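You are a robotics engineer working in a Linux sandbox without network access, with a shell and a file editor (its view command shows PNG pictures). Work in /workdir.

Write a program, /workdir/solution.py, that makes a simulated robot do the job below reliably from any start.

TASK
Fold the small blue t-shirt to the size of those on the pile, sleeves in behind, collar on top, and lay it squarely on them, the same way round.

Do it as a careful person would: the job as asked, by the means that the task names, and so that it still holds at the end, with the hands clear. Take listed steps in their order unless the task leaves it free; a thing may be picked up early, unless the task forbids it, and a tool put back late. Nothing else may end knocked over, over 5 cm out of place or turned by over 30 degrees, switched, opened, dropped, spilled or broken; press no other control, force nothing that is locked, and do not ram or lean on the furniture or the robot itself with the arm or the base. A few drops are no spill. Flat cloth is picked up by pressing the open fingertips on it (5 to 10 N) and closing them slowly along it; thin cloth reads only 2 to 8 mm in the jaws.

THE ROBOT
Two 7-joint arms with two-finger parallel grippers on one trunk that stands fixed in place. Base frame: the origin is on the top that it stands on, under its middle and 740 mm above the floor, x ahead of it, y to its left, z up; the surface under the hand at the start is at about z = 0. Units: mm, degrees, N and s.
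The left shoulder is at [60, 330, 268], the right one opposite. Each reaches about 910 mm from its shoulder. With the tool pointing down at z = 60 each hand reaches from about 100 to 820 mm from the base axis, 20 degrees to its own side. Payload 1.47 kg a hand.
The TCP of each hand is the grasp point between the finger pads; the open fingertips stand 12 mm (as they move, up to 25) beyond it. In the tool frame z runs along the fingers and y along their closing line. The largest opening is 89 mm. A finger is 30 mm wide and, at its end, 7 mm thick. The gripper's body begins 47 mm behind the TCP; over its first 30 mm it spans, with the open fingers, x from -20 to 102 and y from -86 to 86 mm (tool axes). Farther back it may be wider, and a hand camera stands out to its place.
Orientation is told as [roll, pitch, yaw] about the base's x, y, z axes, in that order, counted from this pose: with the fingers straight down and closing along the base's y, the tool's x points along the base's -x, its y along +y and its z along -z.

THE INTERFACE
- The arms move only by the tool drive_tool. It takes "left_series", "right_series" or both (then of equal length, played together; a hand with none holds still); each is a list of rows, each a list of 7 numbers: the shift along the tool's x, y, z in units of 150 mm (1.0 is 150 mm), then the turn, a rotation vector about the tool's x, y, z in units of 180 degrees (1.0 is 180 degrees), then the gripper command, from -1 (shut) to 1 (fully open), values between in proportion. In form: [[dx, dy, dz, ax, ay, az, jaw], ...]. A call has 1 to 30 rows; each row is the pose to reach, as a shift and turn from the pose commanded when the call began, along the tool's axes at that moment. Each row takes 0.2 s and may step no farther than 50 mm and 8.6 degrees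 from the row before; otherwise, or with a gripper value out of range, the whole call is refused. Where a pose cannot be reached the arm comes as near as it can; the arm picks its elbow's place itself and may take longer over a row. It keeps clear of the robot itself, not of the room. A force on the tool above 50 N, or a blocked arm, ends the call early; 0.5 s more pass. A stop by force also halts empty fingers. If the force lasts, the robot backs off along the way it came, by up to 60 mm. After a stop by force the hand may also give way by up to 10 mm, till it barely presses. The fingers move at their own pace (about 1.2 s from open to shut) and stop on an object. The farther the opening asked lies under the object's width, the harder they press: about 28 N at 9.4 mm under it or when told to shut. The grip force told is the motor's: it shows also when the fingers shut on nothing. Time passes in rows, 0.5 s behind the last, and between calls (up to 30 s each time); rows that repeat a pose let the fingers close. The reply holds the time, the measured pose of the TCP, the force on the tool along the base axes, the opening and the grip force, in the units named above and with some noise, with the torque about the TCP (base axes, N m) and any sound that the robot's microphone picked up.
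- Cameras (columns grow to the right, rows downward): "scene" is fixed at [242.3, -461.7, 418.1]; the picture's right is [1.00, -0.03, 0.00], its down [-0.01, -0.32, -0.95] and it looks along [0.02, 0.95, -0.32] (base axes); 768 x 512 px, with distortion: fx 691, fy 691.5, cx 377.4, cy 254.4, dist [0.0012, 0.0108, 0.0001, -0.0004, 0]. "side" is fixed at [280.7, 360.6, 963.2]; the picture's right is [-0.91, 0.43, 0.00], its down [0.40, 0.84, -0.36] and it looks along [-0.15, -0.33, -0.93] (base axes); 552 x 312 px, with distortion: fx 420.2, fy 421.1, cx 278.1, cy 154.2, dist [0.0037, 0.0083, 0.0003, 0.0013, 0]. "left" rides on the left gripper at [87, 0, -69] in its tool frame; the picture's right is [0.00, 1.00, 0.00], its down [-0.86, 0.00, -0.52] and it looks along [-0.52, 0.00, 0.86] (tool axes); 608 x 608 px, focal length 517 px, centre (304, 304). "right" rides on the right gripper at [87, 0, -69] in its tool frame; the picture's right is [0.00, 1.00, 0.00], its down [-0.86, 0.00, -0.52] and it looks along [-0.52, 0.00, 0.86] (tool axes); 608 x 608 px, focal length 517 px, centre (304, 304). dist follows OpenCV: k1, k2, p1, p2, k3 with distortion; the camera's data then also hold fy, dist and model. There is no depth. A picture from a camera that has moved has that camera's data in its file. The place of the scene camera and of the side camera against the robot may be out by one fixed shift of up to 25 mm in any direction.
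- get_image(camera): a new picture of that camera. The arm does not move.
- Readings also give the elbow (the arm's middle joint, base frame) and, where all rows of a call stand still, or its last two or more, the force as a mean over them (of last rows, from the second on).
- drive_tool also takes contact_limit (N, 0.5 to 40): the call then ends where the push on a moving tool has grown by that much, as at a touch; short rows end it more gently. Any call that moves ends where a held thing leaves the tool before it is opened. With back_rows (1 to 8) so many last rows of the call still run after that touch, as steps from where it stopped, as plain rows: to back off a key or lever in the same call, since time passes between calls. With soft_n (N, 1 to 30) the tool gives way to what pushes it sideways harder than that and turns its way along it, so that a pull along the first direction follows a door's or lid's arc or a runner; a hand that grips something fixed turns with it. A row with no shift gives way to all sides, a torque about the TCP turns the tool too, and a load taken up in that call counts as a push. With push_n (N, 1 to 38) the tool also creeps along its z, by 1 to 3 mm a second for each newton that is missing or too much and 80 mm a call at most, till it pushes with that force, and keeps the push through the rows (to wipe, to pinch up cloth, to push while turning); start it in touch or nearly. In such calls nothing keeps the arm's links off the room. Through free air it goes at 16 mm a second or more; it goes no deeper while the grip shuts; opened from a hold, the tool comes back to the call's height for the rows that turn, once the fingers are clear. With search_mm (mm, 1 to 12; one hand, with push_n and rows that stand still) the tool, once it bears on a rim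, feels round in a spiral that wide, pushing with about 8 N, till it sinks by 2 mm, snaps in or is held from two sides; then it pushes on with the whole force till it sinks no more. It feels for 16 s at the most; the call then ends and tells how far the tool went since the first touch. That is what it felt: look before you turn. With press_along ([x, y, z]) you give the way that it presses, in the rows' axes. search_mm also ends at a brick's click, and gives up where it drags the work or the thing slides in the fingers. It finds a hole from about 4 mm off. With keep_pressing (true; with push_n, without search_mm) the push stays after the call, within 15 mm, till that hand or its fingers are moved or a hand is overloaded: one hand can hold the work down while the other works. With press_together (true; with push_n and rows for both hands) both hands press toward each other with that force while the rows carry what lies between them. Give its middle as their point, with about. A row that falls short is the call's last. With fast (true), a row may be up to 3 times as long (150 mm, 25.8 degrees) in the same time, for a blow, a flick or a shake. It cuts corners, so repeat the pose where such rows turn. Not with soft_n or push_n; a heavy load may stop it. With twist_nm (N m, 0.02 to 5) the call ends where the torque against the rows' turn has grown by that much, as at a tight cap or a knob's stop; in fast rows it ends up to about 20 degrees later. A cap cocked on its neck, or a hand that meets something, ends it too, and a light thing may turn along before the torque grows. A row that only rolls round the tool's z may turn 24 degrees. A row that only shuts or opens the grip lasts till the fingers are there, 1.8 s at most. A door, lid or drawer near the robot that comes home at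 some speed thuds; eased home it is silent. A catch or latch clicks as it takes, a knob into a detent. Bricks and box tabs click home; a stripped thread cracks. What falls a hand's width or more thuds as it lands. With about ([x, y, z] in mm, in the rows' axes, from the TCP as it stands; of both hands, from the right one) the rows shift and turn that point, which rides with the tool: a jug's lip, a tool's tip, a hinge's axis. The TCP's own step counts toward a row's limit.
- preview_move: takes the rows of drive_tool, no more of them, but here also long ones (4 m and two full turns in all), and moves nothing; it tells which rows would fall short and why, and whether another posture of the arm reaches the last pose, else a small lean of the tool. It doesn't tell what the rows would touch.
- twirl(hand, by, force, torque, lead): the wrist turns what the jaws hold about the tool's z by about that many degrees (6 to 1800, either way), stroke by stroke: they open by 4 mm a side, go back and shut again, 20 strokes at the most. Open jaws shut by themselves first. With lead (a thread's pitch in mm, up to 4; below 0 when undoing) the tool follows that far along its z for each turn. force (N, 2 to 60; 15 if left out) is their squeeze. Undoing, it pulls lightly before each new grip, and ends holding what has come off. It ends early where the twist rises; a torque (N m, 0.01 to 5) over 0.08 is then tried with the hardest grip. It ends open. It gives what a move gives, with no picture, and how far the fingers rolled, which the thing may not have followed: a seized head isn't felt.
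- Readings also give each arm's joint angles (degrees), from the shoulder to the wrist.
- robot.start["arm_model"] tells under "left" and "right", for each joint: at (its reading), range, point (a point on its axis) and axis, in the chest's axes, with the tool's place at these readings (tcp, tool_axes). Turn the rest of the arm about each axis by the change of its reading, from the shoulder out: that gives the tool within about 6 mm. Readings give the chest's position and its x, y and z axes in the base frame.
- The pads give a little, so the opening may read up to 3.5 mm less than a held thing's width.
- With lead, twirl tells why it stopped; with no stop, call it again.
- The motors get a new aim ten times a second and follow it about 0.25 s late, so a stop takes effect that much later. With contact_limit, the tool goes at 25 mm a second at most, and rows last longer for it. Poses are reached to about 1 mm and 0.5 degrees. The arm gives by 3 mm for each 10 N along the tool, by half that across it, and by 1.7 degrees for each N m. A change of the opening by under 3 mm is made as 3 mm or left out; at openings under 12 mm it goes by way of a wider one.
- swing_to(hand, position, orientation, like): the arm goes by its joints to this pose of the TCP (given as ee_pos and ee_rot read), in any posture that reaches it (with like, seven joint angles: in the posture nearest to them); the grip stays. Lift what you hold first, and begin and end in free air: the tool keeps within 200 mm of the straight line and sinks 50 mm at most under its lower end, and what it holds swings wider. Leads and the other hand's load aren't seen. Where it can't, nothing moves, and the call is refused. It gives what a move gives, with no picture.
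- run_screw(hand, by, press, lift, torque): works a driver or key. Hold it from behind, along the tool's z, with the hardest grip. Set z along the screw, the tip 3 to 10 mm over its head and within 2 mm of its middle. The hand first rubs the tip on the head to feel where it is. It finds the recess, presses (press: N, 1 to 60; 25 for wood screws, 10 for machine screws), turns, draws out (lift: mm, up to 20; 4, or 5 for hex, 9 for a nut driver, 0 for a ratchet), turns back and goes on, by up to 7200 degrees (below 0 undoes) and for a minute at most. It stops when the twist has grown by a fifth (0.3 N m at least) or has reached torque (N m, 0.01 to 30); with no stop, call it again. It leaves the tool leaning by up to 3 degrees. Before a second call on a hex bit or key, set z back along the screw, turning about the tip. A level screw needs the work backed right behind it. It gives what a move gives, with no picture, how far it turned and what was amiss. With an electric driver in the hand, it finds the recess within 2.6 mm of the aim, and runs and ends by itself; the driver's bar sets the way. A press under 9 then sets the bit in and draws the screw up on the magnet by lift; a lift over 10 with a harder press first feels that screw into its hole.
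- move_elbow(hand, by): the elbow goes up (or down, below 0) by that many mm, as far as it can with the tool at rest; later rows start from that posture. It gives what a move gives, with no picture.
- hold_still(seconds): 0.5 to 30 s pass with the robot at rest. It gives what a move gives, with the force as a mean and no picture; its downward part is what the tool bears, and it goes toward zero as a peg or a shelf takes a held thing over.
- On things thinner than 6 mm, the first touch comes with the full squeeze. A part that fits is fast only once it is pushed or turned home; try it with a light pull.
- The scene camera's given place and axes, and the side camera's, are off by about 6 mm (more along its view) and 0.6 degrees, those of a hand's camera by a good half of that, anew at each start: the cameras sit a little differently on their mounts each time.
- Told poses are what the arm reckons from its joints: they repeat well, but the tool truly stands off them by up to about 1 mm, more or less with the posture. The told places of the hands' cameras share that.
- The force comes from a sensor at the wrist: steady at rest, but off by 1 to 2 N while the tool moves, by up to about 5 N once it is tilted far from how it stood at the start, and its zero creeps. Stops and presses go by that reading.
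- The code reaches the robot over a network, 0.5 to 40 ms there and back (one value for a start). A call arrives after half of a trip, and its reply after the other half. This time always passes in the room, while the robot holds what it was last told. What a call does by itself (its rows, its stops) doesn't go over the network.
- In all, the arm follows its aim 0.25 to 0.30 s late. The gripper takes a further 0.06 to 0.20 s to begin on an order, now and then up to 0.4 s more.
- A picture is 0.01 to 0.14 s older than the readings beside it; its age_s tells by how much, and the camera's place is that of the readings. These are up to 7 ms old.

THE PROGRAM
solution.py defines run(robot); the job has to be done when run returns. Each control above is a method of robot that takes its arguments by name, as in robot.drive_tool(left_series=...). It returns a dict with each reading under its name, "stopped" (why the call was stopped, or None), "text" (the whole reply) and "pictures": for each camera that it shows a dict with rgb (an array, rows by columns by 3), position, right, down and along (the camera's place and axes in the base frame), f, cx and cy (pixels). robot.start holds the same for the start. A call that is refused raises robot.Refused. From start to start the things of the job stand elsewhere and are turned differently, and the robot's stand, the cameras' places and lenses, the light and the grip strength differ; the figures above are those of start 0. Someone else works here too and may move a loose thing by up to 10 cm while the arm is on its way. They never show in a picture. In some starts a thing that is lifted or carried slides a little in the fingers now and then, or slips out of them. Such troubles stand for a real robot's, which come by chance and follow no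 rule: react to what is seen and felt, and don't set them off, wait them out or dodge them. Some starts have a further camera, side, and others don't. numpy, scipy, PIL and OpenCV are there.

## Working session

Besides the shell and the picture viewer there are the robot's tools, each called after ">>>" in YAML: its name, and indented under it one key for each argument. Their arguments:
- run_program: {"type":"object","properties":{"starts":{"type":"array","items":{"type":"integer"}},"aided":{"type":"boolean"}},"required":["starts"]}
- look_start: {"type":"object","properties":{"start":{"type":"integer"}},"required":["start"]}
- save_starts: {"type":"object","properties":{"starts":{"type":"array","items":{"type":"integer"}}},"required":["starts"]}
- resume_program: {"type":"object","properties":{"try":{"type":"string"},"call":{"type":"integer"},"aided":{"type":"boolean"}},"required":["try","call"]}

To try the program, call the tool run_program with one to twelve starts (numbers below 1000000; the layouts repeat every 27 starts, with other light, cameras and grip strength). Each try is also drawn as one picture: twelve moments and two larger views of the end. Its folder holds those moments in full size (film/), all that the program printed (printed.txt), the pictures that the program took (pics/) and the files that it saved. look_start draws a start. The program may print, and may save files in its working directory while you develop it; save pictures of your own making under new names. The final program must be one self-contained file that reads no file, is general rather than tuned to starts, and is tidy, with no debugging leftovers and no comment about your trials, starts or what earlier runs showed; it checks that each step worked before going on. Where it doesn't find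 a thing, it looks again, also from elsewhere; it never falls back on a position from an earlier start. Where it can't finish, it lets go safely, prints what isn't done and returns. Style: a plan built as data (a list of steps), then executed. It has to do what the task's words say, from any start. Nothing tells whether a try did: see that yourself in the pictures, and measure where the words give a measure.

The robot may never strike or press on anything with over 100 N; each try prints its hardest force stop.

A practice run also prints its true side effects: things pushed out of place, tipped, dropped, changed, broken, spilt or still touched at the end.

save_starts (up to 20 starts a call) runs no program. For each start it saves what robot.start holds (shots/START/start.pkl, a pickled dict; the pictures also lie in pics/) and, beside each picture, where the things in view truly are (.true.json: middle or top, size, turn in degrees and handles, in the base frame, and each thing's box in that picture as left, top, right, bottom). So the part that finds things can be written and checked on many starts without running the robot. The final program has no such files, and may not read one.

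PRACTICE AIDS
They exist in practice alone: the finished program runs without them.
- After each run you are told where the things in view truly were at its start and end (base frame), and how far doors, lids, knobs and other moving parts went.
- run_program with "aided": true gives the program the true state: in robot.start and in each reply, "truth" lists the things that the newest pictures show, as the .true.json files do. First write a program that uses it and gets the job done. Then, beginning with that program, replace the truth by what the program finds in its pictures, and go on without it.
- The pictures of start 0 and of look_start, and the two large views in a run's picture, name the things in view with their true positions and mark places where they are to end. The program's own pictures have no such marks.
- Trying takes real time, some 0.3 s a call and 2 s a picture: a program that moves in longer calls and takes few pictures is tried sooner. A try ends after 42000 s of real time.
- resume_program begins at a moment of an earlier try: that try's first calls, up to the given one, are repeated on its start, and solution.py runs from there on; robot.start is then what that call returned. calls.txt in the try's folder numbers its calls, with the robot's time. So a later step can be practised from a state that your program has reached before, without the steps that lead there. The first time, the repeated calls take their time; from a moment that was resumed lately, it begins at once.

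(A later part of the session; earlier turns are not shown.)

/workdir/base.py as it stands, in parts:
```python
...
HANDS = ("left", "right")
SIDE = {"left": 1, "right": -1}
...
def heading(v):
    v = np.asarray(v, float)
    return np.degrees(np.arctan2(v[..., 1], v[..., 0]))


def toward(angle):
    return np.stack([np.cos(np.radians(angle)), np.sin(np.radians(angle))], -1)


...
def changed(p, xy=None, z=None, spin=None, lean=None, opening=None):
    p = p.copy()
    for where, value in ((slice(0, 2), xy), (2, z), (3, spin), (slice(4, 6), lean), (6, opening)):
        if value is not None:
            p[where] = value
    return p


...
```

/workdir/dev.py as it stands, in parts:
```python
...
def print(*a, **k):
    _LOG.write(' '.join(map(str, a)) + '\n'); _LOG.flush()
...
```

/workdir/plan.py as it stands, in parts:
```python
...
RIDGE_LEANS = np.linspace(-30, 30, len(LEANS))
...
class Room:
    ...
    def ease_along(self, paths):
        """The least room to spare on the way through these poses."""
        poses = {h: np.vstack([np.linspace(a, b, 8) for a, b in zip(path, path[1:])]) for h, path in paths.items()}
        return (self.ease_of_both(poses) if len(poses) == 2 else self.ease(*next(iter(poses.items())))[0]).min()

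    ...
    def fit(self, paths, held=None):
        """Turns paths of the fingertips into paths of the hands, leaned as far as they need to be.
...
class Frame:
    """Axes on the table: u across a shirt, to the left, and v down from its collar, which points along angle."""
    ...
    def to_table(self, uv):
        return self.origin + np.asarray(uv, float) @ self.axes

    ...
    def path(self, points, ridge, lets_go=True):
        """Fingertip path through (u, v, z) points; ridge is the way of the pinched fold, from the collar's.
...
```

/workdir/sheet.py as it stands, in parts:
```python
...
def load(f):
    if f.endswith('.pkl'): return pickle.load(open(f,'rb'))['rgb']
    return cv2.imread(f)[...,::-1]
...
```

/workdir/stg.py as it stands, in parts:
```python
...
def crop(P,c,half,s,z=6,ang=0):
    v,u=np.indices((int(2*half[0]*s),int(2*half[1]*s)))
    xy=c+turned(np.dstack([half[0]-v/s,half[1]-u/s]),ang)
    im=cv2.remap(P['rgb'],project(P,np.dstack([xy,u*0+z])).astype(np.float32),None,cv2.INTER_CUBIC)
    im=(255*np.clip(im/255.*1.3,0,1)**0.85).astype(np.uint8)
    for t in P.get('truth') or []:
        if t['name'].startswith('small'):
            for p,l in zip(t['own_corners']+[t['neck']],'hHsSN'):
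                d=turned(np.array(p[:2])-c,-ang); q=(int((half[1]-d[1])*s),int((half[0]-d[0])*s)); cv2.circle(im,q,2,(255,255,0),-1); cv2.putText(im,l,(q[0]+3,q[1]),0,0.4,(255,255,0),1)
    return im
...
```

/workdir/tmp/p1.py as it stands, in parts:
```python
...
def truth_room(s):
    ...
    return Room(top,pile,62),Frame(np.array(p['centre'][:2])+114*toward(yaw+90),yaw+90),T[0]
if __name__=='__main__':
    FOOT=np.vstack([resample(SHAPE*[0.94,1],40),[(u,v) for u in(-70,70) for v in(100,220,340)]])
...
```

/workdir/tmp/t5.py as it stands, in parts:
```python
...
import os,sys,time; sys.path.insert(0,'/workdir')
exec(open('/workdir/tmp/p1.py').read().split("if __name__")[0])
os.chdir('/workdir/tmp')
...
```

View /workdir/tmp/s.png

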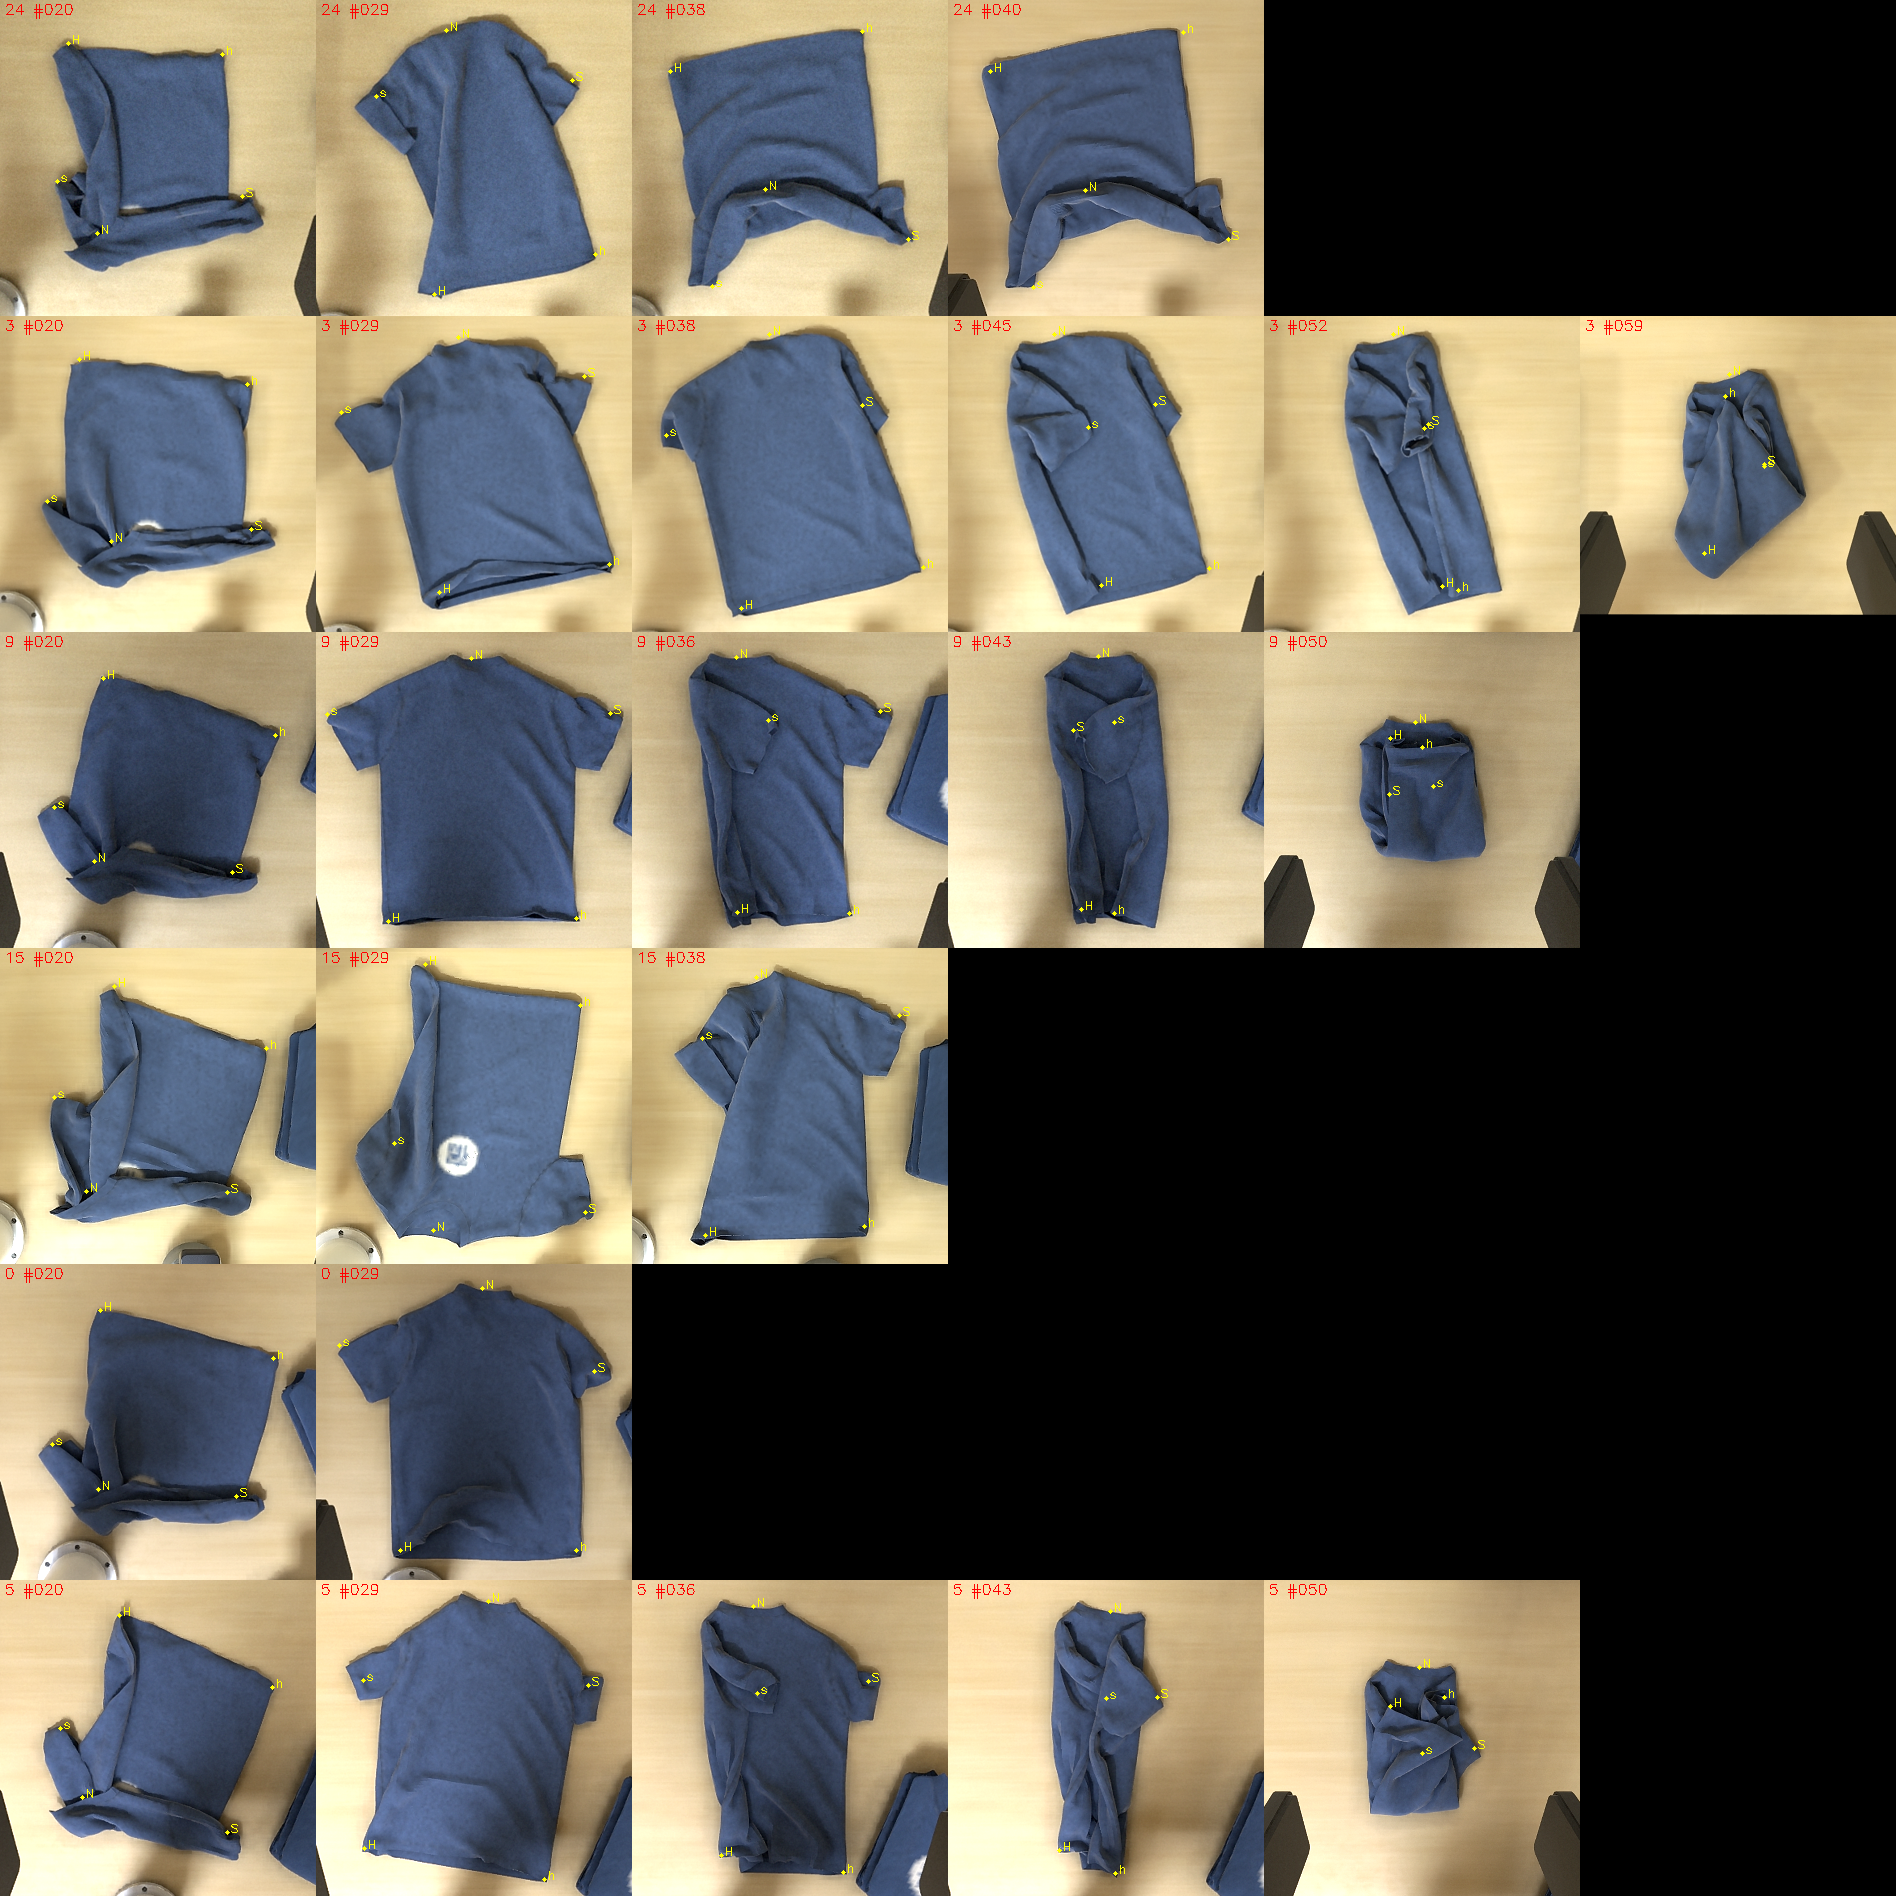

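```bash
cd /workdir && cat > sm.py <<'EOF'
"""sm.py RUN starts: one-line digest of each log"""
import sys,re
for s in sys.argv[2:]:
    out=[]
    for l in open(f'/workdir/runs/{sys.argv[1]}_start{s}/log.txt'):
        l=l.strip()
        if re.match(r'#.* pinch n=5',l): out.append('('+' '.join(f'z{a} o{b}' for a,b in re.findall(r' ([\d.]+)\] \[[^\]]*\] F\[[^\]]*\] o([\d.-]+)',l))+')')
        elif l[:4]=='STEP': out.append('|')
        elif l[:5]=='STATE': out.append('m'+l.split('misfit ')[1].replace(' sleeves ','/'))
        elif l[:4]=='FIT ': out.append('F'+l.split()[1])
        elif l[:4] in('HEM ','TIPS'): out.append(l[0])
        elif l[:4]=='LAY ': out.append('L'+l.split()[2]+':'+l.split()[3][:4])
        elif l[:4] in('NOTE','STOP') and 'changed by as much' not in l: out.append('!!'+re.sub(r'out of reach, approached as far as the arm can: row \d+','',l)[5:120])
        elif l[:7]=='SETBACK' or 'Setback:' in l: out.append('<<'+l[-70:]+'>>')
    print(s,' '.join(out))
EOF
python sm.py 011 24 18 9 15 0 5; for s in 0 5; do sed -n '/^STEP fold one/,/^STEP fold the hem/p' runs/011_start$s/log.txt | grep -v "^      T" | cut -c1-220 | head -24; done
```

```text
24 | | m50.44/-40.0 T (z26.3 o4.0 z27.4 o6.0) L276:11.2 !!left hand  (row 4: the arm would meet the robot's body; short by 5.0 mm and 3.0 degrees) m19.22/-14.0 H (z29.1 o3.6 z27.1 o3.6) L232:11.2 m3.43/14.0 H (z29.4 o4.0 z26.8 o4.0) L325:11.2 m18.16/4.0 <<<run_path>.Setback: the shirt does not lie flat>>
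18 | | m50.44/-40.0 T (z26.6 o4.3 z28.6 o6.2) L265:11.5 m18.16/0.0 H (z27.4 o3.5 z27.7 o3.9) L268:11.5 m0.44/44.0 | F25 (z27.6 o2.7 z26.9 o2.7) | F25 (z26.9 o3.1 z27.8 o3.1) | F22 (z29.2 o3.1 z29.0 o3.9) | (z30.2 o3.5)
9 | | m50.44/-44.0 T (z27.7 o4.4 z29.0 o7.6) L266:7.75 m18.16/-4.0 H (z27.4 o2.8 z27.8 o3.6) L270:7.75 m0.44/82.0 | F19 (z27.2 o3.6 z27.1 o3.6) | F-2 (z27.4 o2.8 z27.0 o2.8) | F9 (z31.9 o5.6 z29.0 o2.0) | (z42.6 o0.0) <<<run_path>.Setback: the right hand holds no cloth>>
15 | | m50.44/-38.0 T (z29.9 o4.5 z30.2 o6.4) L263:-12. m18.16/0.0 H (z28.0 o4.5 z29.6 o3.2) L240:-4.0 m2.47/22.0 H (z31.2 o3.8 z27.5 o3.8) L234:-11. m2.18/-44.0 <<<run_path>.Setback: the shirt does not lie flat>>
0 | | m50.44/-42.0 T (z28.0 o4.3 z30.3 o7.6) L261:5.18 m18.16/-2.0 H (z26.7 o2.4 z30.7 o3.2) L265:5.21 m0.53/48.0 H T !!right hand  (row 8: the arm would meet the robot's body; short by 6.0 mm and 0.0 degrees) !!right hand  (row 1: the arm would meet the robot's body; short by 4.0 mm and 0.0 degrees) (z94.8 o0.0 z105.3 o0.0) <<<run_path>.Setback: the left hand holds no cloth>>
5 | | m45.62/-50.0 T (z26.7 o4.0 z27.3 o6.1) L269:2.46 m18.16/-12.0 H (z28.5 o3.2 z27.3 o3.2) L250:-0.0 m0.67/42.0 | F9 (z28.6 o3.6 z30.1 o3.2) | F-1 (z30.3 o4.4 z27.7 o3.6) | F13 (z30.4 o2.5 z31.3 o3.2) | (z30.7 o0.0) <<<run_path>.Setback: the left hand holds no cloth>>
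STEP fold one side and its sleeve in
SIDE 1 crease 89.35436737848289 sleeve [209. 146.] corner [155. 433.]
FIT 9 {'left': [[516, 485, 24, -6, 0, 0, 0], [485, 247, 40, -6, 0, 0, 30]], 'right': [[234, 438, 28, 84, 3, 27, 0], [221, 319, 38, 84, 0, 0, 30]]}
#30 [1713s t=77.2] travel n=9 l:[516 484 134.5] [-0 0 174] F[0.3, 0.4, -0.2] o42.0 g0.1 r:[235 428 136.5] [0 28 -96] F[-0.1, -0.5, 0.5] o42.4 g0.0
#31 [1739s t=79.1] pinch n=3 l:[517 485 35.2] [-0 0 174] F[0.3, -0.2, 0.0] o42.0 g0.1 r:[236 433 36.4] [0 28 -96] F[0.1, -1.0, 0.2] o42.4 g0.1
#32 [1817s t=81.7] pinch n=5 l:[519 486 28.6] [0 0 174] F[-1.0, -1.4, 6.0] o3.6 g28.3 r:[238 440 30.1] [1 28 -96] F[0.7, -2.2, 5.6] o3.2 g28.0
#33 [1918s t=84.8] put_down n=12 l:[487 282 38.1] [-0 -0 174] F[-0.4, 0.3, 0.5] o3.6 g28.0 r:[223 348 39.3] [-2 13 -96] F[0.5, -0.2, 0.1] o3.2 g27.9
#34 [1975s t=87.9] put_down n=6 l:[484 246 146.8] [-0 -0 174] F[-0.1, -0.2, -0.1] o29.6 g0.0 r:[221 318 145.8] [-0 -0 -96] F[0.0, 0.0, 0.0] o30.0 g0.0
#35 [1985s t=91.8] travel n=13 l:[372 292 573.5] [-0 31 180] F[0.2, 0.9, 0.0] o88.7 g0.1 r:[315 -328 482.1] [0 -0 -180] F[0.1, 0.0, 0.1] o88.7 g0.1
#36 pic find_shirt left
FRAME [624.4 294.8] -0.9 L [81. 77. 73. 73. 63. 49. 45. 13.] R [117. 169. 203. 159. 155. 155. 157. 157.] top [29. 17.  7.  9.  9.  7.  3. 13. 45.] bottom [435. 435. 433. 433. 433. 409. 411. 275.  57.]
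STEP fold the other side and its sleeve in
SIDE -1 crease 89.35436737848289 sleeve [203. 149.] corner [158. 435.]
FIT -1 {'left': [[210, 168, 28, -136, -22, -21, 0], [211, 308, 42, -136, -19, -19, 30]], 'right': [[472, 101, 24, -1, 0, 0, 0], [467, 328, 49, -1, 19, 19, 30]]}
#37 [1994s t=94.1] travel n=7 l:[215 176 136.1] [1 30 44] F[0.4, 0.2, -0.2] o41.6 g0.1 r:[473 101 130.7] [1 -0 179] F[0.0, 0.2, -0.5] o42.4 g0.0
#38 [2009s t=95.5] pinch n=3 l:[212 172 36.7] [1 30 44] F[-0.7, -0.1, -0.9] o41.6 g0.0 r:[472 101 32.9] [0 -0 179] F[-0.2, 0.0, 0.1] o42.4 g0.1
#39 [2233s t=101.8] pinch n=5 l:[210 169 30.3] [0 30 44] F[0.8, -0.7, 7.8] o4.4 g8.4 r:[473 104 27.7] [-0 -0 180] F[-0.3, 1.3, 5.9] o3.6 g28.2
#40 [2368s t=105.9] put_down n=14 l:[209 257 46.8] [27 0 44] F[0.0, -1.3, 1.0] o4.0 g7.9 r:[474 285 42.3] [-26 -0 179] F[-0.3, -0.5, 0.7] o3.6 g28.0
#41 [2498s t=109.0] put_down n=9 l:[210 307 154.0] [-0 27 44] F[-0.5, -0.4, -0.8] o30.0 g0.2 r:[467 326 154.5] [-20 18 176] F[0.1, -0.8, -0.1] o29.6 g0.1
#42 [2545s t=111.3] travel n=8 l:[356 297 576.9] [-0 31 -180] F[0.5, 0.6, -0.1] o88.7 g0.0 r:[307 -329 480.7] [-0 0 180] F[-0.4, -0.2, -0.3] o88.7 g0.1
#43 pic find_shirt left
FRAME [617.8 287.9] -4.8 L [79. 77. 75. 73. 61. 43. 47.  5.] R [ 63.  65. 101.  69.  65.  61.  59.  53.] top [119.  13.   9.   9.   9.   7.   1.  15. 539.] bottom [175. 393. 427. 423. 425. 397. 399. 265. -79.]
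STEP fold the hem up
```

```bash
cd /workdir && cat > tmp/p3.py <<'EOF'
exec(open('/workdir/tmp/p1.py').read().split("if __name__")[0])
LEANS=np.vstack([[0,0]]+[s*toward(np.arange(0,360,45)) for s in eval(sys.argv[1])]); RIDGE_LEANS=np.linspace(-30,30,len(LEANS))
for s in range(27):
    room,pf,T=truth_room(s); pf=Frame(pf.origin-6*toward(pf.angle),pf.angle); out=[]; z=62; hang=187
    for short in (0,40,80,120,160):
        course=[(-10-short,z+hang+40),(-short,z+hang-5),(0.55*hang-short,z+0.5*hang),(hang-short,z+22)]
        P={h:pf.path([(SIDE[h]*68,v,zz) for v,zz in course],90) for h in HANDS}
        held={h:changed(P[h][0],spin=pf.angle+90*SIDE[h]) for h in HANDS}
        sp,paths=room.fit(P,held); out.append(f"{sp:4.0f}/{room.ease_along(paths):3.0f}")
        if short==0: le=[np.round(paths[h][-1][4:6]).astype(int).tolist() for h in HANDS]
    course=[(215,z+hang+40),(205,z+hang-5),(205-0.55*hang,z+0.5*hang),(28,z+22)]
    P={h:pf.path([(SIDE[h]*68,v,zz) for v,zz in course],90) for h in HANDS}; sp,paths=room.fit(P,held)
    print(s,pf.to_table((0,108)),round(pf.angle),' '.join(out),le,'| collar-held',f"{sp:4.0f}/{room.ease_along(paths):3.0f}")
EOF
python tmp/p3.py "(13,27,42)"
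```

```text
0 [ 315. -107.] 20    9/ 24   18/ 24   23/ 24   24/ 24   22/ 24 [[0, 0], [-9, 9]] | collar-held   14/ 24
1 [ 369. -292.] 18   12/ 24   15/ 24   16/ 24   18/ 24   15/ 24 [[0, 0], [0, 13]] | collar-held   13/ 24
2 [ 228. -549.] 21  -77/-40  -69/-35  -38/ -6  -10/ 19   -9/ 17 [[-30, -30], [0, 0]] | collar-held  -72/-29
3 [ 378. -311.] -13   18/ 23   14/ 23   14/ 24   -8/  2  -40/-29 [[0, 0], [-9, 9]] | collar-held   17/ 23
4 [ 276. -517.] -15  -58/-47  -80/-69 -103/-93 -128/-117 -154/-143 [[-30, -30], [0, 0]] | collar-held  -31/-20
5 [231.   9.] -27  -11/ 24    2/ 24    9/ 24   17/ 24   24/ 24 [[0, 0], [-19, 19]] | collar-held   -3/ 24
6 [ 335. -256.] 12   16/ 21   21/ 24   22/ 24   22/ 24   18/ 24 [[0, 0], [-9, 9]] | collar-held   20/ 24
7 [ 336. -209.] -19   21/ 24   18/ 24   18/ 24   14/ 24   14/ 24 [[0, 0], [-13, 0]] | collar-held   24/ 24
8 [ 448. -291.] -23   14/ 24    1/ 12  -34/-23  -69/-59 -105/-94 [[0, 0], [0, 0]] | collar-held   17/ 24
9 [ 435. -130.] -21   22/ 24   18/ 24   18/ 24   14/ 24   10/ 20 [[0, 0], [0, 0]] | collar-held   24/ 24
10 [ 232. -480.] 1  -23/-15   10/ 22    1/ 11  -14/ -4  -31/-20 [[-9, -9], [0, 0]] | collar-held  -11/  4
11 [410. -46.] -3   24/ 24   24/ 24   22/ 24   18/ 24   15/ 24 [[0, 0], [0, 0]] | collar-held   24/ 24
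12 [ 290. -360.] 13   -1/ 23   10/ 24   13/ 22   17/ 24   18/ 23 [[-30, -30], [0, 13]] | collar-held    7/ 23
13 [ 444. -165.] 17   22/ 24   22/ 23   21/ 24   15/ 24    9/ 22 [[0, 0], [0, 0]] | collar-held   24/ 24
14 [ 290. -307.] 25   -9/ 26    0/ 24    4/ 24    7/ 24   11/ 24 [[-27, 0], [0, 13]] | collar-held   -2/ 24
15 [ 280. -231.] -9   17/ 24   20/ 23   21/ 22   15/ 24   -4/ 13 [[0, 0], [-27, 0]] | collar-held   22/ 24
16 [ 418. -180.] 21   20/ 24   22/ 24   22/ 24   18/ 24   15/ 24 [[0, 0], [0, 0]] | collar-held   21/ 24
17 [ 412. -370.] 5   14/ 24   14/ 24   14/ 24   -9/  2  -33/-22 [[-9, -9], [0, 0]] | collar-held   17/ 24
18 [ 290. -366.] 25  -13/ 21   -1/ 24    2/ 16    6/ 20    7/ 24 [[-30, -30], [0, 0]] | collar-held   -8/ 23
19 [ 278. -275.] 1   17/ 23   21/ 24   21/ 24   18/ 24   18/ 24 [[0, 0], [-27, 0]] | collar-held   19/ 21
20 [ 236. -215.] -65  -41/ 10  -30/ 11  -19/ 21   -5/ 23  -22/-10 [[0, 0], [9, -9]] | collar-held  -49/ -5
21 [ 349. -353.] 23    1/ 22    4/ 24    7/ 24   11/ 24   14/ 20 [[-9, -9], [0, 0]] | collar-held    3/ 17
22 [ 367. -391.] 15   10/ 24    9/ 24   13/ 24   14/ 24   14/ 24 [[-9, -9], [0, 0]] | collar-held   10/ 23
23 [ 464. -137.] -11   22/ 24   18/ 24   18/ 24   11/ 24   -9/  5 [[0, 0], [0, 0]] | collar-held   24/ 24
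24 [ 363. -308.] 13   16/ 21   17/ 22   18/ 24   18/ 24   17/ 24 [[0, 0], [0, 13]] | collar-held   18/ 24
25 [ 349. -503.] 23   -8/ 23   -6/ 22   -7/ 18  -10/ 13  -15/  5 [[0, -42], [0, 0]] | collar-held  -16/ 14
26 [ 312. -250.] 8   18/ 24   21/ 24   22/ 24   22/ 24   18/ 24 [[0, 0], [-13, 0]] | collar-held   23/ 24
```

```bash
cd /workdir && sed -e 's/for s in range(27)/for s in (2,4,10,25,20,18,14,12,5)/; s/np.arange(0,360,45)/np.arange(0,360,22.5)/' tmp/p3.py > tmp/p4.py && python tmp/p4.py "(13,27,42,55,68)"
```

```text
2 [ 228. -549.] 21 -105/-86  -17/ 24  -11/ 24   -5/ 24   -3/ 23 [[48, -48], [0, 0]] | collar-held  -30/  3
4 [ 276. -517.] -15    8/ 24  -13/  4  -40/-23  -67/-50  -96/-79 [[-10, -25], [0, 0]] | collar-held    3/ 20
10 [ 232. -480.] 1  -15/  0   10/ 22   11/ 24   11/ 21    9/ 23 [[-39, -16], [0, 0]] | collar-held  -11/  4
25 [ 349. -503.] 23   -7/ 24   -4/ 24   -3/ 24   -1/ 24    2/ 24 [[0, -42], [0, 0]] | collar-held   -8/ 24
20 [ 236. -215.] -65  -41/  8  -30/ 14  -18/ 21   -4/ 23    9/ 22 [[0, 0], [5, -12]] | collar-held  -49/ -5
18 [ 290. -366.] 25  -13/ 22   -1/ 24    2/ 16    6/ 20    7/ 24 [[-30, -30], [0, 0]] | collar-held   -8/ 23
14 [ 290. -307.] 25   -9/ 26    0/ 24    4/ 24    7/ 24   11/ 24 [[-27, 0], [0, 13]] | collar-held   -2/ 24
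12 [ 290. -360.] 13    3/ 25   10/ 24   13/ 22   17/ 24   18/ 23 [[-25, -10], [0, 13]] | collar-held    7/ 23
5 [231.   9.] -27  -11/ 24    2/ 24    9/ 24   17/ 24   24/ 24 [[0, 0], [-19, 19]] | collar-held   -3/ 24
```

```bash
cd /workdir && cat > tmp/z1.py <<'EOF'
import sys; a=sys.argv[1:]; sys.argv=['x']; __name__='m'; exec(open('/workdir/stg.py').read())
import re
rows=[]
for st in a[1:]:
    fs=sorted(glob.glob(f'/workdir/runs/{a[0]}_start{st}/v_*find_shirt*'))[-4:-1]; ims=[]
    for f in fs:
        P=pickle.load(open(f,'rb'))
        if not ims:
            T=[t for t in P['truth'] if t['name'].startswith('small')][0]; n=np.array(T['neck'][:2]); ang=heading(n-np.array(T['own_corners'])[:2,:2].mean(0)); c=n-105*toward(ang)
        im=crop(P,c,(135,260 if not ims else 170),1.55,ang=ang); im=(255*(im/255.)**0.8).astype(np.uint8); cv2.putText(im,st,(4,14),0,0.5,(255,0,0),1); ims.append(im)
    rows.append(np.hstack(ims))
cv2.imwrite('/workdir/tmp/s.png',np.vstack(rows)[...,::-1])
EOF
rm -f tmp/s.png; python tmp/z1.py 011 12 18 22 9; grep -h -E "^SIDE|^FRAME" runs/011_start{12,18,22,9}/log.txt | cut -c1-230
```

```text
SIDE 1 crease 89.78696011183303 sleeve [198. 131.] corner [155. 421.]
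FRAME [603.9  -7.2] 2.4 L [77. 77. 83. 87. 89. 91. 85. 81.] R [129. 205. 207. 157. 157. 155. 153. 153.] top [ 29.  19.   7.   7.   9.   9.   3.  17. 119.] bottom [433. 433. 433. 433. 433. 431. 431. 431. 425.]
SIDE -1 crease 89.78696011183303 sleeve [213. 134.] corner [155. 433.]
FRAME [598.   -4.8] 3.6 L [75. 77. 83. 89. 89. 87. 75. 71.] R [85. 93. 93. 95. 91. 91. 85. 87.] top [ 33.  19.   5.   9.   9.   7.   3.  15. 127.] bottom [433. 429. 431. 431. 429. 431. 431. 435. 359.]
FRAME [596.8  -2.8] 5.4 L [  83.   83.   89.   93. -299. -299. -299. -299.] R [  91.   95.   95.   97. -299. -299. -299. -299.] top [15. 15.  5.  7.  9.  7.  7. 13. 37.] bottom [213. 213. 215. 217. 217. 217. 219. 219. 219.]
SIDE 1 crease 89.8876887323597 sleeve [193. 122.] corner [157. 427.]
FRAME [592.9 -18.8] 3.1 L [83. 83. 85. 89. 89. 91. 85. 79.] R [123. 197. 209. 157. 157. 155. 155. 155.] top [29. 19.  5.  9.  7.  7.  1. 13. 39.] bottom [435. 433. 433. 433. 433. 433. 433. 431. 407.]
SIDE -1 crease 89.8876887323597 sleeve [213. 137.] corner [155. 431.]
FRAME [590.5 -19.5] 2.6 L [83. 85. 87. 87. 89. 87. 77. 69.] R [81. 87. 87. 87. 89. 87. 85. 81.] top [45. 17.  7. 13.  9.  7. -1. 15. 39.] bottom [431. 435. 431. 433. 433. 435. 435. 435. 367.]
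FRAME [580.8 -21. ] 2.5 L [  91.   91.   91.   95. -299. -299. -299. -299.] R [  83.   85.   83.   87. -299. -299. -299. -299.] top [19. 15.  5. 11.  9.  9.  5.  9. 29.] bottom [213. 215. 213. 215. 217. 217. 217. 215. 215.]
SIDE 1 crease 89.82979499509125 sleeve [201. 130.] corner [153. 435.]
FRAME [614.4  49. ] -7.5 L [85. 85. 87. 89. 87. 85. 79. 77.] R [117. 211. 201. 157. 157. 155. 153. 157.] top [29. 19.  5.  7.  9.  7.  1. 15. 35.] bottom [441. 441. 443. 441. 441. 439. 439. 437. 371.]
SIDE -1 crease 89.82979499509125 sleeve [205. 133.] corner [153. 439.]
FRAME [610.7  54.6] -6.2 L [85. 93. 95. 91. 87. 77. 67. 61.] R [85. 89. 91. 91. 91. 85. 79. 77.] top [37. 19.  7.  9.  9.  5.  1. 17. 33.] bottom [375. 435. 437. 439. 439. 439. 439. 439. 305.]
FRAME [600.9  56.2] -5.7 L [  87.   93.   95.   93. -299. -299. -299. -299.] R [  87.   87.   89.   89. -299. -299. -299. -299.] top [35. 17.  7.  7.  7.  5.  1. 17. 33.] bottom [221. 227. 231. 233. 233. 231. 229. 227. 223.]
SIDE 1 crease 89.46805970066083 sleeve [223. 126.] corner [155. 435.]
FRAME [623.  215.5] 2.4 L [83. 79. 67. 67. 61. 57. 47. 39.] R [123. 217. 225. 159. 155. 151. 157. 161.] top [27. 17.  5.  9.  9.  7.  1. 15. 35.] bottom [439. 441. 433. 427. 431. 437. 413. 273.  91.]
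SIDE -1 crease 89.46805970066083 sleeve [231. 134.] corner [159. 437.]
FRAME [621.  208.7] 1.0 L [85. 85. 79. 67. 59. 57. 51. 47.] R [ 87.  93.  99. 103. 107. 105.  95.  89.] top [37. 17.  5.  9.  9.  7.  1. 17. 31.] bottom [445. 439. 437. 429. 429. 435. 435. 255. 149.]
FRAME [622.8 216.1] 4.4 L [  83.   87.   91.   73. -299. -299. -299. -299.] R [  91.   93.   97.  101. -299. -299. -299. -299.] top [33. 17. 11.  9.  7.  5.  1. 17. 29.] bottom [227. 227. 227. 229. 227. 223. 217. 215. 171.]
```

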